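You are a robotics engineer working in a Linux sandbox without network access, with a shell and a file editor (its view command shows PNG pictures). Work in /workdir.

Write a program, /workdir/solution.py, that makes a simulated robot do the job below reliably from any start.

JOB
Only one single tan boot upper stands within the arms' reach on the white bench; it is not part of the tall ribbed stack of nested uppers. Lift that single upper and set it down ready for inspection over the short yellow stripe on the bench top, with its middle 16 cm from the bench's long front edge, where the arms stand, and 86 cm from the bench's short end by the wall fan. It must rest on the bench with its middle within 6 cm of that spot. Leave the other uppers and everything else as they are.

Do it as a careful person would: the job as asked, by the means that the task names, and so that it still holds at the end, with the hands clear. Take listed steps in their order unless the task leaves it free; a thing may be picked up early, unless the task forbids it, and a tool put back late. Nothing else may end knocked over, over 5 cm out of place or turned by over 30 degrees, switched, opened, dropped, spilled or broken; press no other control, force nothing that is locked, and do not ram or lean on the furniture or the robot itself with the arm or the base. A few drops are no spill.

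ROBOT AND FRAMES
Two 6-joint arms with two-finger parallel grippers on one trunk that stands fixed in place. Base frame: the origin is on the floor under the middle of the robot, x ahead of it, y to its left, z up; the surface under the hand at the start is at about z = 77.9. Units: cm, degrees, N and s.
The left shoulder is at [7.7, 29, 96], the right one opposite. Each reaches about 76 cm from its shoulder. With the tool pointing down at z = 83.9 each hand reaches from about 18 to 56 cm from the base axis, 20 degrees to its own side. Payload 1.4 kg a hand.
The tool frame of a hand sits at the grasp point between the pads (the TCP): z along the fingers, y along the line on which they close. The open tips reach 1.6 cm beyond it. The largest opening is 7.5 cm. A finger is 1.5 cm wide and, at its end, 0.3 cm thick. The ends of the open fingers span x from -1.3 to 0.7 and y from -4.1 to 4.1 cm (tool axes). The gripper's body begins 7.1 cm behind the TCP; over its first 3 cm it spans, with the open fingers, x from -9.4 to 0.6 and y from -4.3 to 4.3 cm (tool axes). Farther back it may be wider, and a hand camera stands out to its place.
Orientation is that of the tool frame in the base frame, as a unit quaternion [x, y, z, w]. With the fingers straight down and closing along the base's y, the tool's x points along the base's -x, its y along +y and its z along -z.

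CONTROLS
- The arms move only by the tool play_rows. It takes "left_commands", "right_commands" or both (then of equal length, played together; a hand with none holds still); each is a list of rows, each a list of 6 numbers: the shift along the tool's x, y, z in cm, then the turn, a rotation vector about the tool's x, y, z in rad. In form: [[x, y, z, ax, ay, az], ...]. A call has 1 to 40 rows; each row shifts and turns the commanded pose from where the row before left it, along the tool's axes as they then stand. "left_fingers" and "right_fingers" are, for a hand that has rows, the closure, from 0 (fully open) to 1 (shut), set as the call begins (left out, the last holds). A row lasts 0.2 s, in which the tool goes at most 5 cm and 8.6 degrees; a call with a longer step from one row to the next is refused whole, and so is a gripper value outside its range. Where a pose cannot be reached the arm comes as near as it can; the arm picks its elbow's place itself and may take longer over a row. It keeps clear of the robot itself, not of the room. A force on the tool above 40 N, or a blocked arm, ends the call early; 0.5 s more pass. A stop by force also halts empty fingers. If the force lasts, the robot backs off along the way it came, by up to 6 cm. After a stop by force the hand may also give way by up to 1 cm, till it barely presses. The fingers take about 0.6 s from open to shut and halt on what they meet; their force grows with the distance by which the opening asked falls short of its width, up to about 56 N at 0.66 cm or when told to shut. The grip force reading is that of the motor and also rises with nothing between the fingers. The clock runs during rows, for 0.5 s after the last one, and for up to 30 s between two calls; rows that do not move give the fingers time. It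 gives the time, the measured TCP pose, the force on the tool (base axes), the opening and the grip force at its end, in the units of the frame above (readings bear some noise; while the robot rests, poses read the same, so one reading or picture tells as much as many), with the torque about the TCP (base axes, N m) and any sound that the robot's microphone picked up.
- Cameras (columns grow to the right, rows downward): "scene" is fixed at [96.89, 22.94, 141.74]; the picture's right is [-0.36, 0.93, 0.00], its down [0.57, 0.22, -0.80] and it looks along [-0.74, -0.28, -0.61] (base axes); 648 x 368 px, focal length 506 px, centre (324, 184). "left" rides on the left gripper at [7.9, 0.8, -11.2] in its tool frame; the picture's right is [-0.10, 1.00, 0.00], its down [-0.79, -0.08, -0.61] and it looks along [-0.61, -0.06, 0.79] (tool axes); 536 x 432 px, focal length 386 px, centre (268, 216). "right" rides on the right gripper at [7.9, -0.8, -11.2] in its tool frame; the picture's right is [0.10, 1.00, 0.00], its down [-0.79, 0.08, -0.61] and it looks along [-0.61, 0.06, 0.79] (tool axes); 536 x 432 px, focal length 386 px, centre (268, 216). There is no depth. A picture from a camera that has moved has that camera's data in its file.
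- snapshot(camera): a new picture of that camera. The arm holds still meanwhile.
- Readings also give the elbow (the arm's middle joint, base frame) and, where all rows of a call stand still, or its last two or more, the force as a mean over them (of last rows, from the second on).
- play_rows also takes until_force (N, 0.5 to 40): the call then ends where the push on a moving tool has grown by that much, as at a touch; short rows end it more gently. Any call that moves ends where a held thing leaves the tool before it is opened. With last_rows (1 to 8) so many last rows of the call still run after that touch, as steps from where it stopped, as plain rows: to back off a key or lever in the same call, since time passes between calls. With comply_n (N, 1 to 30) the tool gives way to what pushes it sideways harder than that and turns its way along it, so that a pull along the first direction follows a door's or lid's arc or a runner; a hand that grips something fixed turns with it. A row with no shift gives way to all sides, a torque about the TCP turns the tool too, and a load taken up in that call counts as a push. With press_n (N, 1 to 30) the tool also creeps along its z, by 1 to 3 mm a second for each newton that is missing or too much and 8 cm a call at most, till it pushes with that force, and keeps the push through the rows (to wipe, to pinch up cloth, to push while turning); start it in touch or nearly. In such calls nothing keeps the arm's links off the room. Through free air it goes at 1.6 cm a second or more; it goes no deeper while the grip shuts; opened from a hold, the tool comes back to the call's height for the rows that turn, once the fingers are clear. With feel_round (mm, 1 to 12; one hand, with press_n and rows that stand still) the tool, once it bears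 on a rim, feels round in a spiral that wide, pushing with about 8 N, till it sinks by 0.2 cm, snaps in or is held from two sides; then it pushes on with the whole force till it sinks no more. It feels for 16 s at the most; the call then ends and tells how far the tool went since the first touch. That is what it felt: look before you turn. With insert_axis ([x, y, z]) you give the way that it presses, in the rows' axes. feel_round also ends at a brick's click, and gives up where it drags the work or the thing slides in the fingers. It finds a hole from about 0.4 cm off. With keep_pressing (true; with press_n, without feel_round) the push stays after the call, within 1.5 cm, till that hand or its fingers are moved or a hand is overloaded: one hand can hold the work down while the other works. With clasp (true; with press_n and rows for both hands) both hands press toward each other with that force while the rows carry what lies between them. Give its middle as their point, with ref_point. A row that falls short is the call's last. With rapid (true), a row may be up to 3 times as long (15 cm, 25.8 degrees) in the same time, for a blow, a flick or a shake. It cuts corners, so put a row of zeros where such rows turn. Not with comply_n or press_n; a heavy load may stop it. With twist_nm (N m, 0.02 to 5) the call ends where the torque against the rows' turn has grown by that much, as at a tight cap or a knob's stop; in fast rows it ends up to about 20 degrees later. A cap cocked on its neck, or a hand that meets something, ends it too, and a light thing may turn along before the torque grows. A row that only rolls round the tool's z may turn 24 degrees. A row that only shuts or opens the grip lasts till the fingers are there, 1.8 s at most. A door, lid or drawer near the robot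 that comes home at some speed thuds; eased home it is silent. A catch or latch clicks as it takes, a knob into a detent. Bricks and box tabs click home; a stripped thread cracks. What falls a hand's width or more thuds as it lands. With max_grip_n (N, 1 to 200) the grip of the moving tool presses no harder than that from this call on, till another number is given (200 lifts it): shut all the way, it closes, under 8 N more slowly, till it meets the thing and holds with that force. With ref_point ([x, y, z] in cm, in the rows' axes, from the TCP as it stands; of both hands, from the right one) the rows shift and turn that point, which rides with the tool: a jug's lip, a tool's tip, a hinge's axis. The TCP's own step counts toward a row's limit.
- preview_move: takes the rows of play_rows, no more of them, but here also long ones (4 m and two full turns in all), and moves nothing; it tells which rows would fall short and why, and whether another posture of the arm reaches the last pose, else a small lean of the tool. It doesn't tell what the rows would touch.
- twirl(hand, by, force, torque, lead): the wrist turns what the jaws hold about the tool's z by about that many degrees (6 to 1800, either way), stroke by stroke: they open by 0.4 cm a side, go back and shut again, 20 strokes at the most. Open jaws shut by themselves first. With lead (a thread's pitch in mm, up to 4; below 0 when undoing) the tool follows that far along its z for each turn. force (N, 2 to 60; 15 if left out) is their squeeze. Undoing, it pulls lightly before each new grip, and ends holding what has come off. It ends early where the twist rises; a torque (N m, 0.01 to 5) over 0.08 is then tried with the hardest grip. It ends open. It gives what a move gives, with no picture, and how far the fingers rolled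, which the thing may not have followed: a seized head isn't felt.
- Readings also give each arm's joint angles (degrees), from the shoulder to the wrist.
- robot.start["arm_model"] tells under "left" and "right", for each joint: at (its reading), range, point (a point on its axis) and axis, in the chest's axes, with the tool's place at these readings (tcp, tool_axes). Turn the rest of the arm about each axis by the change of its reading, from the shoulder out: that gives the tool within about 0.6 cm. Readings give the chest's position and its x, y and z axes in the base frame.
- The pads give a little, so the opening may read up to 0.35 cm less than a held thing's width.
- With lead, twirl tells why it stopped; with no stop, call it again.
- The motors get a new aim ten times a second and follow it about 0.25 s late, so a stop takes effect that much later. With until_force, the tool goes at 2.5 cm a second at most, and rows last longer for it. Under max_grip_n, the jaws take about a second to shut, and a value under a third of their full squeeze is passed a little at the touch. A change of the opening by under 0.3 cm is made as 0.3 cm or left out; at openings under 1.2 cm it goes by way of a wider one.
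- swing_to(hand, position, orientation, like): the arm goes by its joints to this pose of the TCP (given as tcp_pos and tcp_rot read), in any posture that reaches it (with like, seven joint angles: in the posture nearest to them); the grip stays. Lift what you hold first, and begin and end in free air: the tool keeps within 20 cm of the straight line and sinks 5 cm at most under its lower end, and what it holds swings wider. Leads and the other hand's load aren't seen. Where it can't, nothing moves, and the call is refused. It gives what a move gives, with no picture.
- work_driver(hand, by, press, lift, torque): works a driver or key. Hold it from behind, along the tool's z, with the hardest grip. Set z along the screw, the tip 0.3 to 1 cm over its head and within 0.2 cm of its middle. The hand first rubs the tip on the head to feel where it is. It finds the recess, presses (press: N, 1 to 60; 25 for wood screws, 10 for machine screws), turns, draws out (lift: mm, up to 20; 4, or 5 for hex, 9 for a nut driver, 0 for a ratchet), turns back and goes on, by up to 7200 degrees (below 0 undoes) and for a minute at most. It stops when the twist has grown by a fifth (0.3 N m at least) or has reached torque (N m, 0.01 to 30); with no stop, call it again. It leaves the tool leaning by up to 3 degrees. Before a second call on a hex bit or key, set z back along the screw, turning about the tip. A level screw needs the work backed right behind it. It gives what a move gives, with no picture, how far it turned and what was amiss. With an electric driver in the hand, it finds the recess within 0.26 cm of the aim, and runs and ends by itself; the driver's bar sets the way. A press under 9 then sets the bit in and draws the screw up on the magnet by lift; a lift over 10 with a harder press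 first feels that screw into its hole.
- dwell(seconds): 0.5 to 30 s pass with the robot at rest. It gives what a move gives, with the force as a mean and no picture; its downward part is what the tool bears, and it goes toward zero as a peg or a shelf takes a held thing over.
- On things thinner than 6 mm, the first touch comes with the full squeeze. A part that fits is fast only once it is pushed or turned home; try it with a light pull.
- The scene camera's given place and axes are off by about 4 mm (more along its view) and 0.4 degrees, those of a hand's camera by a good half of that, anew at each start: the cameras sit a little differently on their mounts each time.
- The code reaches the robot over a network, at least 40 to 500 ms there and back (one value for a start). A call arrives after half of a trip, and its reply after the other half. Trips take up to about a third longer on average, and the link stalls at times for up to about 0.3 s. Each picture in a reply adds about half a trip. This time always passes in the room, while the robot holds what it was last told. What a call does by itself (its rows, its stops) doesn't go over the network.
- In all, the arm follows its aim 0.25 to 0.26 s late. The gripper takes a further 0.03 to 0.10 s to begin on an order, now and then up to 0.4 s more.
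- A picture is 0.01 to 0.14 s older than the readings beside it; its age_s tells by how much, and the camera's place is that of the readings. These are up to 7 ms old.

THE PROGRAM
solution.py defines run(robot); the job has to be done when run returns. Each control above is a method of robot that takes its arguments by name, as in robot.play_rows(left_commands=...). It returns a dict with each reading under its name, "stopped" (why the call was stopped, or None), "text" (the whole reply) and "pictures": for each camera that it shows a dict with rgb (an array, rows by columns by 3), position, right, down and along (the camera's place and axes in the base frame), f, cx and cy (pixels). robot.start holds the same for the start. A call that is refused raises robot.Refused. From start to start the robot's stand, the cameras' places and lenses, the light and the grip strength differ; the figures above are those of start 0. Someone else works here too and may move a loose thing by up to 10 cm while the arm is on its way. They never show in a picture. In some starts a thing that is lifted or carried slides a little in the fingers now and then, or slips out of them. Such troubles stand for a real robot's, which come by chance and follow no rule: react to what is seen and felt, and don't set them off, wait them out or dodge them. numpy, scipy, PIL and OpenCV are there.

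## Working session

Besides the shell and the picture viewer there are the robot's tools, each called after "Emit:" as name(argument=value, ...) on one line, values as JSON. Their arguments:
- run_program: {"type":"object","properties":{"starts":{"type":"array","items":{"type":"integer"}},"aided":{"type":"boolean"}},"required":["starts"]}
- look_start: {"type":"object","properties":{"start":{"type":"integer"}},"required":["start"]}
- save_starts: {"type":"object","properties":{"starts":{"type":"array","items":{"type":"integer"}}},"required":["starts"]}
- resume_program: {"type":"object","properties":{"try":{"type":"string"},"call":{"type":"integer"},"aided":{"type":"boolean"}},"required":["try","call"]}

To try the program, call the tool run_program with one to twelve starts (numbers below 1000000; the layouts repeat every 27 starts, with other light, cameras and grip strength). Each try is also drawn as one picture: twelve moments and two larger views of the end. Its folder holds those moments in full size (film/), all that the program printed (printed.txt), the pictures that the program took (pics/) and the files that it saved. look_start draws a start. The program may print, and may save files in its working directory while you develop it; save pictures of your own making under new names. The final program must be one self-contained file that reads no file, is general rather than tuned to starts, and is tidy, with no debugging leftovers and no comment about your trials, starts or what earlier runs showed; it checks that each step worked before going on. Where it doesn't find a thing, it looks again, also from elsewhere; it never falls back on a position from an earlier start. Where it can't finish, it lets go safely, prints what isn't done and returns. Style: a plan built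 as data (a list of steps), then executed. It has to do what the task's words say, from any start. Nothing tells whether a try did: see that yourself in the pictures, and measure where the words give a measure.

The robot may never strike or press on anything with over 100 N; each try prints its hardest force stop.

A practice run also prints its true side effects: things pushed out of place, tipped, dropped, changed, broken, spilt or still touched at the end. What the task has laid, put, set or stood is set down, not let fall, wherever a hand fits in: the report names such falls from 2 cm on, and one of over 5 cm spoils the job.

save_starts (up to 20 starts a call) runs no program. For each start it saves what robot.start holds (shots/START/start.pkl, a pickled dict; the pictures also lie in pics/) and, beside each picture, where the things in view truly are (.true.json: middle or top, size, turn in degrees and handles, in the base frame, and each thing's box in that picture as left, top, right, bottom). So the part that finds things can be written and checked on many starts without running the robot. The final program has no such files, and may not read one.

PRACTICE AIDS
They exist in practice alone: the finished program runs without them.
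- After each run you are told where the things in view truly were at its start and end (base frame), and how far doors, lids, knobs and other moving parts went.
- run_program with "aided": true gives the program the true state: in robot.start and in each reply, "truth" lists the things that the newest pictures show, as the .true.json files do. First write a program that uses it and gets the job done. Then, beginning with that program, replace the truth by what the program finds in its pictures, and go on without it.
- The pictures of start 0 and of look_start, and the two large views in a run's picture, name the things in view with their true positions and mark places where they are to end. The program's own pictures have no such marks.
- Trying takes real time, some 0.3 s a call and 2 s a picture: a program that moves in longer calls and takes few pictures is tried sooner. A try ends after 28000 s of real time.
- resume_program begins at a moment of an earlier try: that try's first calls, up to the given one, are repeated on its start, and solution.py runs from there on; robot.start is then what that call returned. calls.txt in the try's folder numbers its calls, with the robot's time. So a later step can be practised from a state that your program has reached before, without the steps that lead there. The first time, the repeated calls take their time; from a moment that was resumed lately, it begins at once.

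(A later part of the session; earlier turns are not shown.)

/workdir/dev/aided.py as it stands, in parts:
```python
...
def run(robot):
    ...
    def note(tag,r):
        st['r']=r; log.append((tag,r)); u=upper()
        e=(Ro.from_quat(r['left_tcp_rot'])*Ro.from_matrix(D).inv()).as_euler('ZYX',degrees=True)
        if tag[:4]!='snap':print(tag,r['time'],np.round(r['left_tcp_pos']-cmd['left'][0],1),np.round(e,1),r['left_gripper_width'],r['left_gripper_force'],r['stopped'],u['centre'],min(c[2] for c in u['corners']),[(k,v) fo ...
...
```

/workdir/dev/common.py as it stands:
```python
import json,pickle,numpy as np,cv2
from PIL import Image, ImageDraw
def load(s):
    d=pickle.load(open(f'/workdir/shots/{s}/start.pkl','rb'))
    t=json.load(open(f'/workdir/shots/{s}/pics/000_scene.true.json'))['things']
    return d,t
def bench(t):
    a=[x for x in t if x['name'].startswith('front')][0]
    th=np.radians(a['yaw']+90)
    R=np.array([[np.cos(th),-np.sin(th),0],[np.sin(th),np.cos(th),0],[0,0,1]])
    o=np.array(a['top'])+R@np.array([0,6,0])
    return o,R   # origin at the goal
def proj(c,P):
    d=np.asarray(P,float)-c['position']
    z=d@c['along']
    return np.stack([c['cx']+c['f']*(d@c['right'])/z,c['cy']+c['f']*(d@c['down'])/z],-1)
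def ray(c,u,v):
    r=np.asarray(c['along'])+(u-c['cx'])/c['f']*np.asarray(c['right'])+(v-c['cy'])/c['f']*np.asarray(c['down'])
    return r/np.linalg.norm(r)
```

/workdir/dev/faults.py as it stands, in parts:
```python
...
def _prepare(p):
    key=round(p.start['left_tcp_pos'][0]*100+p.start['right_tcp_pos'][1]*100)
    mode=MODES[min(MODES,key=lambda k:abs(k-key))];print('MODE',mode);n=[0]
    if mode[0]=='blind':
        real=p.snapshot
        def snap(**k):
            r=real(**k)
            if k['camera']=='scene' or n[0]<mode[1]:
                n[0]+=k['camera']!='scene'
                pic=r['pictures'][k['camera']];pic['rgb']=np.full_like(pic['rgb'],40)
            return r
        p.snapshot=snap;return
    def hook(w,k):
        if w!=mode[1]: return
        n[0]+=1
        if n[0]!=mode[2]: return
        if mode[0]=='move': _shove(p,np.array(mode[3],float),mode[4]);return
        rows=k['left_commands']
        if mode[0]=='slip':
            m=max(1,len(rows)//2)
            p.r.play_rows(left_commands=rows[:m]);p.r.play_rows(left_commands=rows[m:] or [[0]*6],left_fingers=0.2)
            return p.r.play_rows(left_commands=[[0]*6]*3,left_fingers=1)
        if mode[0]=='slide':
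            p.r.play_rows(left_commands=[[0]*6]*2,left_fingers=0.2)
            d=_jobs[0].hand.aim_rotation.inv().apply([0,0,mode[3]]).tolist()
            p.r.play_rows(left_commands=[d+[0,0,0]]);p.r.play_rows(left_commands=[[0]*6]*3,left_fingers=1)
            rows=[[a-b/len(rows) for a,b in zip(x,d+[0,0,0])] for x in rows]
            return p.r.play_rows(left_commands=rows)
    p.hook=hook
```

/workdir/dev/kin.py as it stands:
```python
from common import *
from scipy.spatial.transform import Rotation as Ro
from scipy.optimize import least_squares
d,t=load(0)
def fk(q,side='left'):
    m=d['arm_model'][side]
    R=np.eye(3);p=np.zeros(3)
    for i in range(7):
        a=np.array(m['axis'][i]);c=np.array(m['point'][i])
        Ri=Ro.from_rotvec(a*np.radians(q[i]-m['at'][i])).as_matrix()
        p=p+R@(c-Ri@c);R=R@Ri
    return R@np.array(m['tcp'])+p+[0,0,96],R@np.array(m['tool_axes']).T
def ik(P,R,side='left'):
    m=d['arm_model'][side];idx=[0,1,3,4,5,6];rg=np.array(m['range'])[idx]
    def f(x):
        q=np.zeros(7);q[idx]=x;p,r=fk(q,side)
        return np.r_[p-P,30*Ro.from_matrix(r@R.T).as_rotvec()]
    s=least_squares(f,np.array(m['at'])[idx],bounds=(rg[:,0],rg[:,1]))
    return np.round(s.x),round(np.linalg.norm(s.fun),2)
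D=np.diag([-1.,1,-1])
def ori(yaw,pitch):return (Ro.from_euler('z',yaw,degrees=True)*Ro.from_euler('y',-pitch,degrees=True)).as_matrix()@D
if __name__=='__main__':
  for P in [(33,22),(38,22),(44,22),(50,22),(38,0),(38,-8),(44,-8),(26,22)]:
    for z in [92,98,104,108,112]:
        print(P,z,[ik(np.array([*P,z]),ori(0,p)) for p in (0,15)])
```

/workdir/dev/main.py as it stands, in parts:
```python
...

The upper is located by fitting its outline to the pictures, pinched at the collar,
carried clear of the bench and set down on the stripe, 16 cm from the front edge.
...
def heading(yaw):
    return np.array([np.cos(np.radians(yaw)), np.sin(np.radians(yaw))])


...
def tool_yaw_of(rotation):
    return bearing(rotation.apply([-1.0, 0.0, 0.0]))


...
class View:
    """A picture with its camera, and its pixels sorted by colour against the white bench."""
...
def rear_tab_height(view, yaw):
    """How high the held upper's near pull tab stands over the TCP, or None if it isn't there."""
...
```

Emit:
run_program(starts=[0,1,2,3,6,7,9,10,11,12], aided=true)

```text
start 0: the program ran to its end; ended at 64 s after 48 calls; force stops 0; side effects: none; picture: runs/009_start0/film.png
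truly, at the start (base frame, cm): single boot upper from the front edge middle [42.6, 24.8, 84.5]; front bench area top [44.1, -3.9, 77.9], turned -89.0 degrees; leather offcut middle [37.9, -37.6, 78.0], turned -99.0 degrees; leather offcut middle [43.1, -35.6, 78.0], turned -99.0 degrees; tie cord middle [65.1, -12.9, 77.2]
truly, at the end (base frame, cm): single boot upper from the front edge middle [44.6, 3.9, 84.5]; front bench area top [44.1, -3.9, 77.9], turned -89.0 degrees; leather offcut middle [37.9, -37.6, 78.0], turned -99.0 degrees; leather offcut middle [43.1, -35.6, 78.0], turned -99.0 degrees
truly, parts that move: earbud case lid turns from 0 (shut) to 105 (open) degrees: -0 at the start, -0 to -0 on the way, -0 at the end
MODE ('slip', 'carry', 2)
Could not carry it over the spot: the fingers are empty.
Done: the upper stands 0.7 cm from the spot.
TRUE miss [0.6 1.8 6.6]

start 1: the program ran to its end; ended at 110 s after 78 calls; force stops 0; side effects: none; picture: runs/009_start1/film.png
truly, at the start (base frame, cm): single boot upper from the front edge middle [37.5, 17.5, 85.3]; front bench area top [39.2, -11.2, 78.7], turned -89.0 degrees; leather offcut middle [38.5, -42.9, 78.7], turned -99.0 degrees; tie cord middle [60.3, -20.0, 78.0]
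truly, at the end (base frame, cm): single boot upper from the front edge middle [40.7, -3.3, 85.3]; front bench area top [39.2, -11.2, 78.7], turned -89.0 degrees; leather offcut middle [33.3, -44.9, 78.7], turned -99.0 degrees; leather offcut middle [38.5, -42.9, 78.7], turned -99.0 degrees; tie cord middle [60.3, -20.0, 78.0]; innermost boot upper from the row middle [77.9, -6.6, 83.1]; second boot upper from the row middle [78.9, -6.6, 84.3]; third boot upper from the row middle [80.1, -6.6, 85.4]; fourth boot upper from the row middle [81.5, -6.6, 86.6]
truly, parts that move: earbud case lid turns from 0 (shut) to 105 (open) degrees: -0 at the start, -0 to -0 on the way, -0 at the end
MODE ('slip', 'carry', 3)
Could not carry it over the spot: the fingers are empty.
Could not line up over the collar: the hand did not get to where it was sent.
Could not line up over the collar: the hand did not get to where it was sent.
Could not line up over the collar: the hand did not get to where it was sent.
Could not line up over the collar: the hand did not get to where it was sent.
Could not line up over the collar: the hand did not get to where it was sent.
Could not line up over the collar: the hand did not get to where it was sent.
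Could not line up over the collar: the hand did not get to where it was sent.
Giving up. Not done: line up over the collar, straddle the collar, pinch the collar, lift the upper, carry it over the spot, set it down, let go, withdraw the fingers, check its place, stand clear.
TRUE miss [1.6 1.9 6.6]

start 2: the program ran to its end; ended at 60 s after 34 calls; force stops 0; side effects: none; picture: runs/009_start2/film.png
truly, at the start (base frame, cm): single boot upper from the front edge middle [37.9, 23.1, 83.9]; front bench area top [39.1, -5.6, 77.2], turned -90.0 degrees; leather offcut middle [32.7, -39.2, 77.3], turned -100.0 degrees; tie cord middle [60.1, -14.8, 76.5]
truly, at the end (base frame, cm): single boot upper from the front edge middle [38.9, 1.1, 83.9]; front bench area top [39.1, -5.6, 77.2], turned -90.0 degrees; leather offcut middle [32.7, -39.2, 77.3], turned -100.0 degrees; leather offcut middle [37.9, -37.3, 77.3], turned -100.0 degrees; mobile phone middle [46.0, 56.3, 77.7], turned -74.0 degrees; earbud case lid middle [56.5, 50.3, 79.0], turned to -0.0 degrees (shut 0.0, open 105.0); earbud case middle [56.5, 50.3, 77.9], turned -90.0 degrees
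truly, parts that move: earbud case lid turns from 0 (shut) to 105 (open) degrees: -0 at the start, -0 to -0 on the way, -0 at the end
MODE ('slide', 'lift', 1, 2.2)
Done: the upper stands 1.5 cm from the spot.
TRUE miss [-0.2  0.7  6.7]

start 3: the program ran to its end; ended at 67 s after 49 calls; force stops 0; side effects: none; picture: runs/009_start3/film.png
truly, at the start (base frame, cm): single boot upper from the front edge middle [44.7, 23.2, 85.4]; front bench area top [44.1, -5.5, 78.8], turned -94.0 degrees; leather offcut middle [40.7, -37.0, 78.9], turned -104.0 degrees; tie cord middle [64.4, -16.0, 78.1]
truly, at the end (base frame, cm): single boot upper from the front edge middle [47.0, -0.2, 85.4]; front bench area top [44.1, -5.5, 78.8], turned -94.0 degrees; leather offcut middle [35.5, -38.6, 78.9], turned -104.0 degrees; leather offcut middle [40.7, -37.0, 78.9], turned -104.0 degrees; mobile phone middle [55.0, 55.9, 79.3], turned -78.0 degrees
truly, parts that move: earbud case lid turns from 0 (shut) to 105 (open) degrees: -0 at the start, -0 to -0 on the way, -0 at the end
MODE ('slide', 'lift', 1, 3.2)
Could not lift the upper: the upper has slid in the fingers.
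Done: the upper stands 0.9 cm from the spot.
TRUE miss [ 2.5 -0.7  6.6]

start 6: the program ran to its end; ended at 76 s after 59 calls; force stops 0; side effects: none; picture: runs/009_start6/film.png
truly, at the start (base frame, cm): single boot upper from the front edge middle [41.6, 30.2, 85.0]; front bench area top [46.0, 1.9, 78.4], turned -84.0 degrees; leather offcut middle [43.2, -32.3, 78.5], turned -94.0 degrees; leather offcut middle [48.1, -29.8, 78.5], turned -94.0 degrees
truly, at the end (base frame, cm): single boot upper from the front edge middle [45.9, 9.5, 85.0]; leather offcut middle [43.2, -32.3, 78.5], turned -94.0 degrees; leather offcut middle [48.1, -29.8, 78.5], turned -94.0 degrees
truly, parts that move: earbud case lid turns from 0 (shut) to 105 (open) degrees: -0 at the start, -0 to -0 on the way, -0 at the end
MODE ('move', 'line_up', 1, (5, 8.5), 30)
Could not line up over the collar: the upper is not where it was seen.
Done: the upper stands 0.4 cm from the spot.
TRUE miss [0.5 1.6 6.6]

start 7: the program ran to its end; ended at 107 s after 59 calls; force stops 0; side effects: none; picture: runs/009_start7/film.png
truly, at the start (base frame, cm): single boot upper from the front edge middle [37.0, 20.8, 83.9]; front bench area top [39.6, -7.8, 77.3], turned -87.0 degrees; leather offcut middle [39.9, -39.6, 77.4], turned -97.0 degrees; leather offcut middle [34.8, -41.7, 77.4], turned -97.0 degrees; tie cord middle [61.0, -16.0, 76.6]
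truly, at the end (base frame, cm): single boot upper from the front edge middle [39.2, -2.8, 83.9]; front bench area top [39.6, -7.8, 77.3], turned -87.0 degrees; leather offcut middle [34.8, -41.7, 77.4], turned -97.0 degrees; leather offcut middle [39.9, -39.6, 77.4], turned -97.0 degrees
truly, parts that move: earbud case lid turns from 0 (shut) to 105 (open) degrees: -0 at the start, -0 to -0 on the way, -0 at the end
MODE ('move', 'straddle', 1, (0, -3), 0)
Could not straddle the collar: the upper is not where it was seen.
Done: the upper stands 0.9 cm from the spot.
TRUE miss [-0.1 -1.   6.6]

start 9: the program ran to its end; ended at 81 s after 57 calls; force stops 0; side effects: none; picture: runs/009_start9/film.png
truly, at the start (base frame, cm): single boot upper from the front edge middle [44.7, 20.6, 84.9]; front bench area top [43.1, -8.1, 78.3], turned -95.0 degrees; leather offcut middle [38.7, -39.5, 78.3], turned -105.0 degrees; tie cord middle [63.0, -19.3, 77.6]
truly, at the end (base frame, cm): single boot upper from the front edge middle [44.5, -0.3, 84.9]; front bench area top [43.1, -8.1, 78.3], turned -95.0 degrees; leather offcut middle [33.4, -40.9, 78.3], turned -105.0 degrees; leather offcut middle [38.7, -39.5, 78.3], turned -105.0 degrees; mobile phone middle [56.1, 52.9, 78.7], turned -79.0 degrees
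truly, parts that move: earbud case lid turns from 0 (shut) to 105 (open) degrees: -0 at the start, -0 to -0 on the way, -0 at the end
MODE ('move', 'line_up', 1, (10, 0), -25)
Could not line up over the collar: the upper is not where it was seen.
Done: the upper stands 0.8 cm from the spot.
TRUE miss [0.9 1.8 6.6]

start 10: the program ran to its end; ended at 58 s after 40 calls; force stops 0; side effects: none; picture: runs/009_start10/film.png
truly, at the start (base frame, cm): single boot upper from the front edge middle [37.4, 20.9, 84.1]; front bench area top [41.7, -7.5, 77.5], turned -84.0 degrees; leather offcut middle [43.7, -39.2, 77.5], turned -94.0 degrees; leather offcut middle [38.7, -41.6, 77.5], turned -94.0 degrees; tie cord middle [63.4, -14.5, 76.8]
truly, at the end (base frame, cm): single boot upper from the front edge middle [42.3, -1.0, 84.1]; front bench area top [41.7, -7.5, 77.5], turned -84.0 degrees; leather offcut middle [38.7, -41.6, 77.5], turned -94.0 degrees; leather offcut middle [43.7, -39.2, 77.5], turned -94.0 degrees; mobile phone middle [42.1, 54.8, 77.9], turned -68.0 degrees; earbud case lid middle [53.2, 49.9, 79.3], turned to -0.0 degrees (shut 0.0, open 105.0); earbud case middle [53.2, 49.9, 78.1], turned -84.0 degrees; thick marker middle [58.7, 47.4, 78.2], turned 13.0 degrees; bottle cap middle [58.6, 59.6, 94.7], turned -84.0 degrees
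truly, parts that move: earbud case lid turns from 0 (shut) to 105 (open) degrees: -0 at the start, -0 to -0 on the way, -0 at the end
MODE ('blind', 3)
Done: the upper stands 0.2 cm from the spot.
TRUE miss [1.2 0.5 6.6]

start 11: the program ran to its end; ended at 80 s after 60 calls; force stops 0; side effects: none; picture: runs/009_start11/film.png
truly, at the start (base frame, cm): single boot upper from the front edge middle [41.6, 16.2, 84.7]; front bench area top [39.5, -12.4, 78.1], turned -96.0 degrees; leather offcut middle [34.5, -43.8, 78.2], turned -106.0 degrees; leather offcut middle [29.2, -45.1, 78.2], turned -106.0 degrees; tie cord middle [59.2, -24.0, 77.4]
truly, at the end (base frame, cm): single boot upper from the front edge middle [40.0, -6.1, 84.7]; front bench area top [39.5, -12.4, 78.1], turned -96.0 degrees; leather offcut middle [29.2, -45.1, 78.2], turned -106.0 degrees; leather offcut middle [34.5, -43.8, 78.2], turned -106.0 degrees; mobile phone middle [53.6, 48.3, 78.6], turned -80.0 degrees; tie cord middle [59.2, -24.0, 77.4]
truly, parts that move: earbud case lid turns from 0 (shut) to 105 (open) degrees: -0 at the start, -0 to -0 on the way, -0 at the end
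MODE ('move', 'straddle', 1, (4, -9), 20)
Could not straddle the collar: the upper is not where it was seen.
Done: the upper stands 0.7 cm from the spot.
TRUE miss [-0.1  0.3  6.6]

start 12: the program ran to its end; ended at 68 s after 51 calls; force stops 0; side effects: none; picture: runs/009_start12/film.png
truly, at the start (base frame, cm): single boot upper from the front edge middle [40.2, 30.6, 84.4]; front bench area top [44.7, 2.3, 77.8], turned -83.0 degrees; leather offcut middle [42.0, -31.9, 77.9], turned -93.0 degrees; leather offcut middle [46.9, -29.4, 77.9], turned -93.0 degrees
truly, at the end (base frame, cm): single boot upper from the front edge middle [44.4, 8.7, 84.4]; leather offcut middle [42.0, -31.9, 77.9], turned -93.0 degrees; leather offcut middle [46.9, -29.4, 77.9], turned -93.0 degrees
truly, parts that move: earbud case lid turns from 0 (shut) to 105 (open) degrees: -0 at the start, -0 to -0 on the way, -0 at the end
MODE ('move', 'survey_upper', 2, (-5, 3), -40)
Done: the upper stands 0.7 cm from the spot.
TRUE miss [0.4 0.4 6.6]
```

```bash
cd /workdir/runs; sed -n 7,24p 009_start1/notes.txt | sed 's/low \[[^]]*\]//' | cut -c1-330; echo; grep -h -E "^(pinch|lift|carry|set_down|let_go|back_off)" 009_start2/notes.txt 009_start3/notes.txt| cut -d' ' -f1,4- | cut -c1-120; grep -H "short by" 009_*/notes.txt | grep -v start1/ | sed 's/None mid.*low \[[^]]*\]//' | cut -c1-260
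```

```text
pinch left 18.7 [36.09, 17.13, 91.74] 0.62 21.2 None mid [-1.3 22.6  6.9]  []
lift left 20.6 [35.38, 17.28, 95.9] 0.5 21.7 None mid [-2.1 22.5 10.7]  []
carry left 22.4 [36.33, 10.52, 96.07] 0.5 21.5 None mid [-0.9 16.  10.8]  []
carry left 24.1 [37.22, 3.62, 96.09] 0.5 21.7 None mid [ 0.1  9.3 10.8]  []
back_off left 32.2 [38.61, -3.23, 96.6] 7.45 0.0 None mid [1.6 1.9 6.6]  []
back_off left 33.6 [36.43, -3.4, 99.51] 7.45 0.1 None mid [1.6 1.9 6.6]  []
survey_upper left 34.6 [33.83, -0.57, 101.49] 7.45 0.1 None mid [1.6 1.9 6.6]  []
survey_upper left 37.0 [27.93, 20.66, 102.87] 7.45 0.1 None mid [1.6 1.9 6.6]  []
survey_upper left 41.0 [30.56, 7.01, 102.77] 7.45 0.1 None mid [1.6 1.9 6.6]  []
line_up left 45.3 [40.07, -2.42, 100.19] 7.45 0.1 None mid [1.6 1.9 6.6]  ['row 14 (row 14: joint 4 at its end (1 is at the shoulder); short by 1.0 cm and 5.0 degrees)']
line_up left 46.1 [40.05, -2.53, 100.18] 7.45 0.1 None mid [1.6 1.9 6.6]  ['row 1 (row 1: joint 4 at its end (1 is at the shoulder); short by 0.5 cm and 4.0 degrees)']
line_up left 46.9 [39.97, -2.45, 99.89] 7.45 0.0 None mid [1.6 1.9 6.6]  ['row 1 (row 1: joint 4 at its end (1 is at the shoulder); short by 0.5 cm and 3.0 degrees)']
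back_off left 47.7 [40.07, -2.4, 99.96] 7.45 0.0 None mid [1.6 1.9 6.6]  ['row 1 (row 1: joint 4 at its end (1 is at the shoulder); short by 0.8 cm and 0.0 degrees)']
survey_upper left 48.9 [36.34, 1.13, 102.51] 7.45 0.1 None mid [1.6 1.9 6.6]  []
survey_upper left 52.1 [30.13, 5.1, 103.9] 7.45 0.1 None mid [1.6 1.9 6.6]  []
line_up left 56.2 [38.49, -1.4, 100.35] 7.45 0.0 None mid [1.6 1.9 6.6]  ['row 13 (row 13: joint 4 at its end (1 is at the shoulder); short by 1.0 cm and 5.0 degrees)']
line_up left 57.0 [38.58, -1.54, 100.19] 7.45 0.0 None mid [1.6 1.9 6.6]  ['row 1 (row 1: joint 4 at its end (1 is at the shoulder); short by 0.4 cm and 2.0 degrees)']
line_up left 57.8 [38.7, -1.7, 99.75] 7.45 0.1 None mid [1.6 1.9 6.6]  ['row 1 (row 1: joint 4 at its end (1 is at the shoulder); short by 0.5 cm and 2.0 degrees)']

pinch [36.7, 23.93, 90.11] 0.54 24.9 None mid [-0.8 23.4  6.9] low [0.1 1.1 0.5 0.2] []
carry [36.49, 16.69, 95.39] 0.38 24.4 None mid [-0.3 15.6 10.5] low [3.7 3.7 3.7 5.7] []
carry [36.96, 9.31, 93.98] 0.38 24.4 None mid [0.1 8.2 9. ] low [2.2 2.3 2.3 4.2] []
carry [37.67, 1.84, 94.15] 0.38 25.1 None mid [0.9 0.7 9.1] low [2.3 2.4 2.3 4.4] []
set_down [38.99, 1.05, 91.16] 0.38 24.1 None mid [2.3 0.2 6.5] low [0.1 0.2 0.2 0.2] []
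let_go [38.96, 1.06, 90.49] 7.51 0.1 None mid [1.  0.6 6.6] low [0.1 0.1 0.1 0.1] []
pinch [41.98, 24.23, 91.12] 0.82 21.6 None mid [ 0.1 22.8  6.9] low [0.1 0.5 0.6 0.2] []
back_off [42.04, 24.25, 93.7] 0.15 25.3 None mid [ 0.3 21.8  6.6] low [0.1 0.1 0.1 0.1] []
back_off [42.06, 24.3, 93.59] 7.46 0.1 None mid [ 0.1 21.2  6.6] low [0.1 0.1 0.1 0.1] []
back_off [38.71, 24.62, 99.39] 7.46 0.1 None mid [ 0.1 21.2  6.6] low [0.1 0.1 0.1 0.1] []
pinch [42.61, 22.43, 90.69] 0.63 25.3 None mid [ 0.3 21.2  6.9] low [0.1 0.9 0.4 0.2] []
lift [42.0, 22.51, 94.7] 0.48 22.1 None mid [-0.6 20.6 10.6] low [2.6 4.5 4.1 4.2] []
carry [42.78, 15.78, 94.74] 0.48 22.5 None mid [-0.  13.4 10.6] low [2.8 4.5 4.1 4.4] []
carry [43.58, 8.76, 94.97] 0.48 22.2 None mid [ 0.7  6.  10.8] low [3.  4.6 4.3 4.8] []
carry [44.34, 1.89, 94.94] 0.48 21.4 None mid [ 1.2 -1.2 10.7] low [2.9 4.4 4.2 4.7] []
set_down [44.97, 1.31, 91.55] 0.48 21.6 None mid [ 1.9 -1.8  7.4] low [0.2 1.  0.9 1.2] []
let_go [44.93, 1.45, 90.62] 7.5 0.0 None mid [ 2.6 -0.8  6.6] low [0.1 0.1 0.1 0.1] []
```

```bash
cd /workdir/dev && python3 - <<'E'
from kin import *
import main as M
for name,z,so,lean in(('hover',91.5,8.2,25),('hover30',91.5,8.2,31),('carry',97.5,0,29)):
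    out=[]
    for off in(0,15,30,45,60,75,90):
        lo,hi=30,62
        for _ in range(7):
            r=(lo+hi)/2;R=ori(-40+off,lean);P=np.array([*(np.array([6,30])+r*M.heading(-40)),z])-R[:,2]*so
            if ik(P,R)[1]<.05: lo=r
            else: hi=r
        out.append((off,round(lo,1),round(float(np.linalg.norm(lo*M.heading(0)-13*M.heading(off))),1)))
    print(name,out)
ims=[]
for s,sel in((2,slice(0,5)),(3,slice(0,5))):
  L=pickle.load(open(f'/workdir/runs/009_start{s}/log.pkl','rb'));row=[]
  for w,r in L:
    if w in('pinch','lift','carry'):
        c=r['pictures']['left'];v=M.View('left',c,np.array(r['left_tcp_pos']))
        h=M.rear_tab_height(v,M.tool_yaw_of(Ro.from_quat(r['left_tcp_rot'])))
        o=c['rgb'].copy();cv2.drawContours(o,cv2.findContours(v.tan.astype('uint8'),1,1)[0],-1,(0,255,0),1);cv2.putText(o,f'{w} {h:.1f}',(110,420),0,.8,(255,0,0),2);row.append(o[:,100:436])
  ims.append(np.hstack(row[sel]))
Image.fromarray(np.vstack(ims)).save('m.png')
E
```

```text
hover [(0, 55.8, 42.8), (15, 55.5, 43.1), (30, 54.2, 43.5), (45, 52.2, 44.0), (60, 49.2, 44.2), (75, 44.2, 42.8), (90, 36.8, 39.0)]
hover30 [(0, 59.8, 46.8), (15, 59.2, 46.8), (30, 57.5, 46.7), (45, 55.0, 46.7), (60, 51.2, 46.1), (75, 45.0, 43.5), (90, 33.0, 35.5)]
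carry [(0, 55.0, 42.0), (15, 54.8, 42.3), (30, 54.0, 43.2), (45, 52.5, 44.3), (60, 50.5, 45.4), (75, 47.0, 45.4), (90, 41.2, 43.2)]
```

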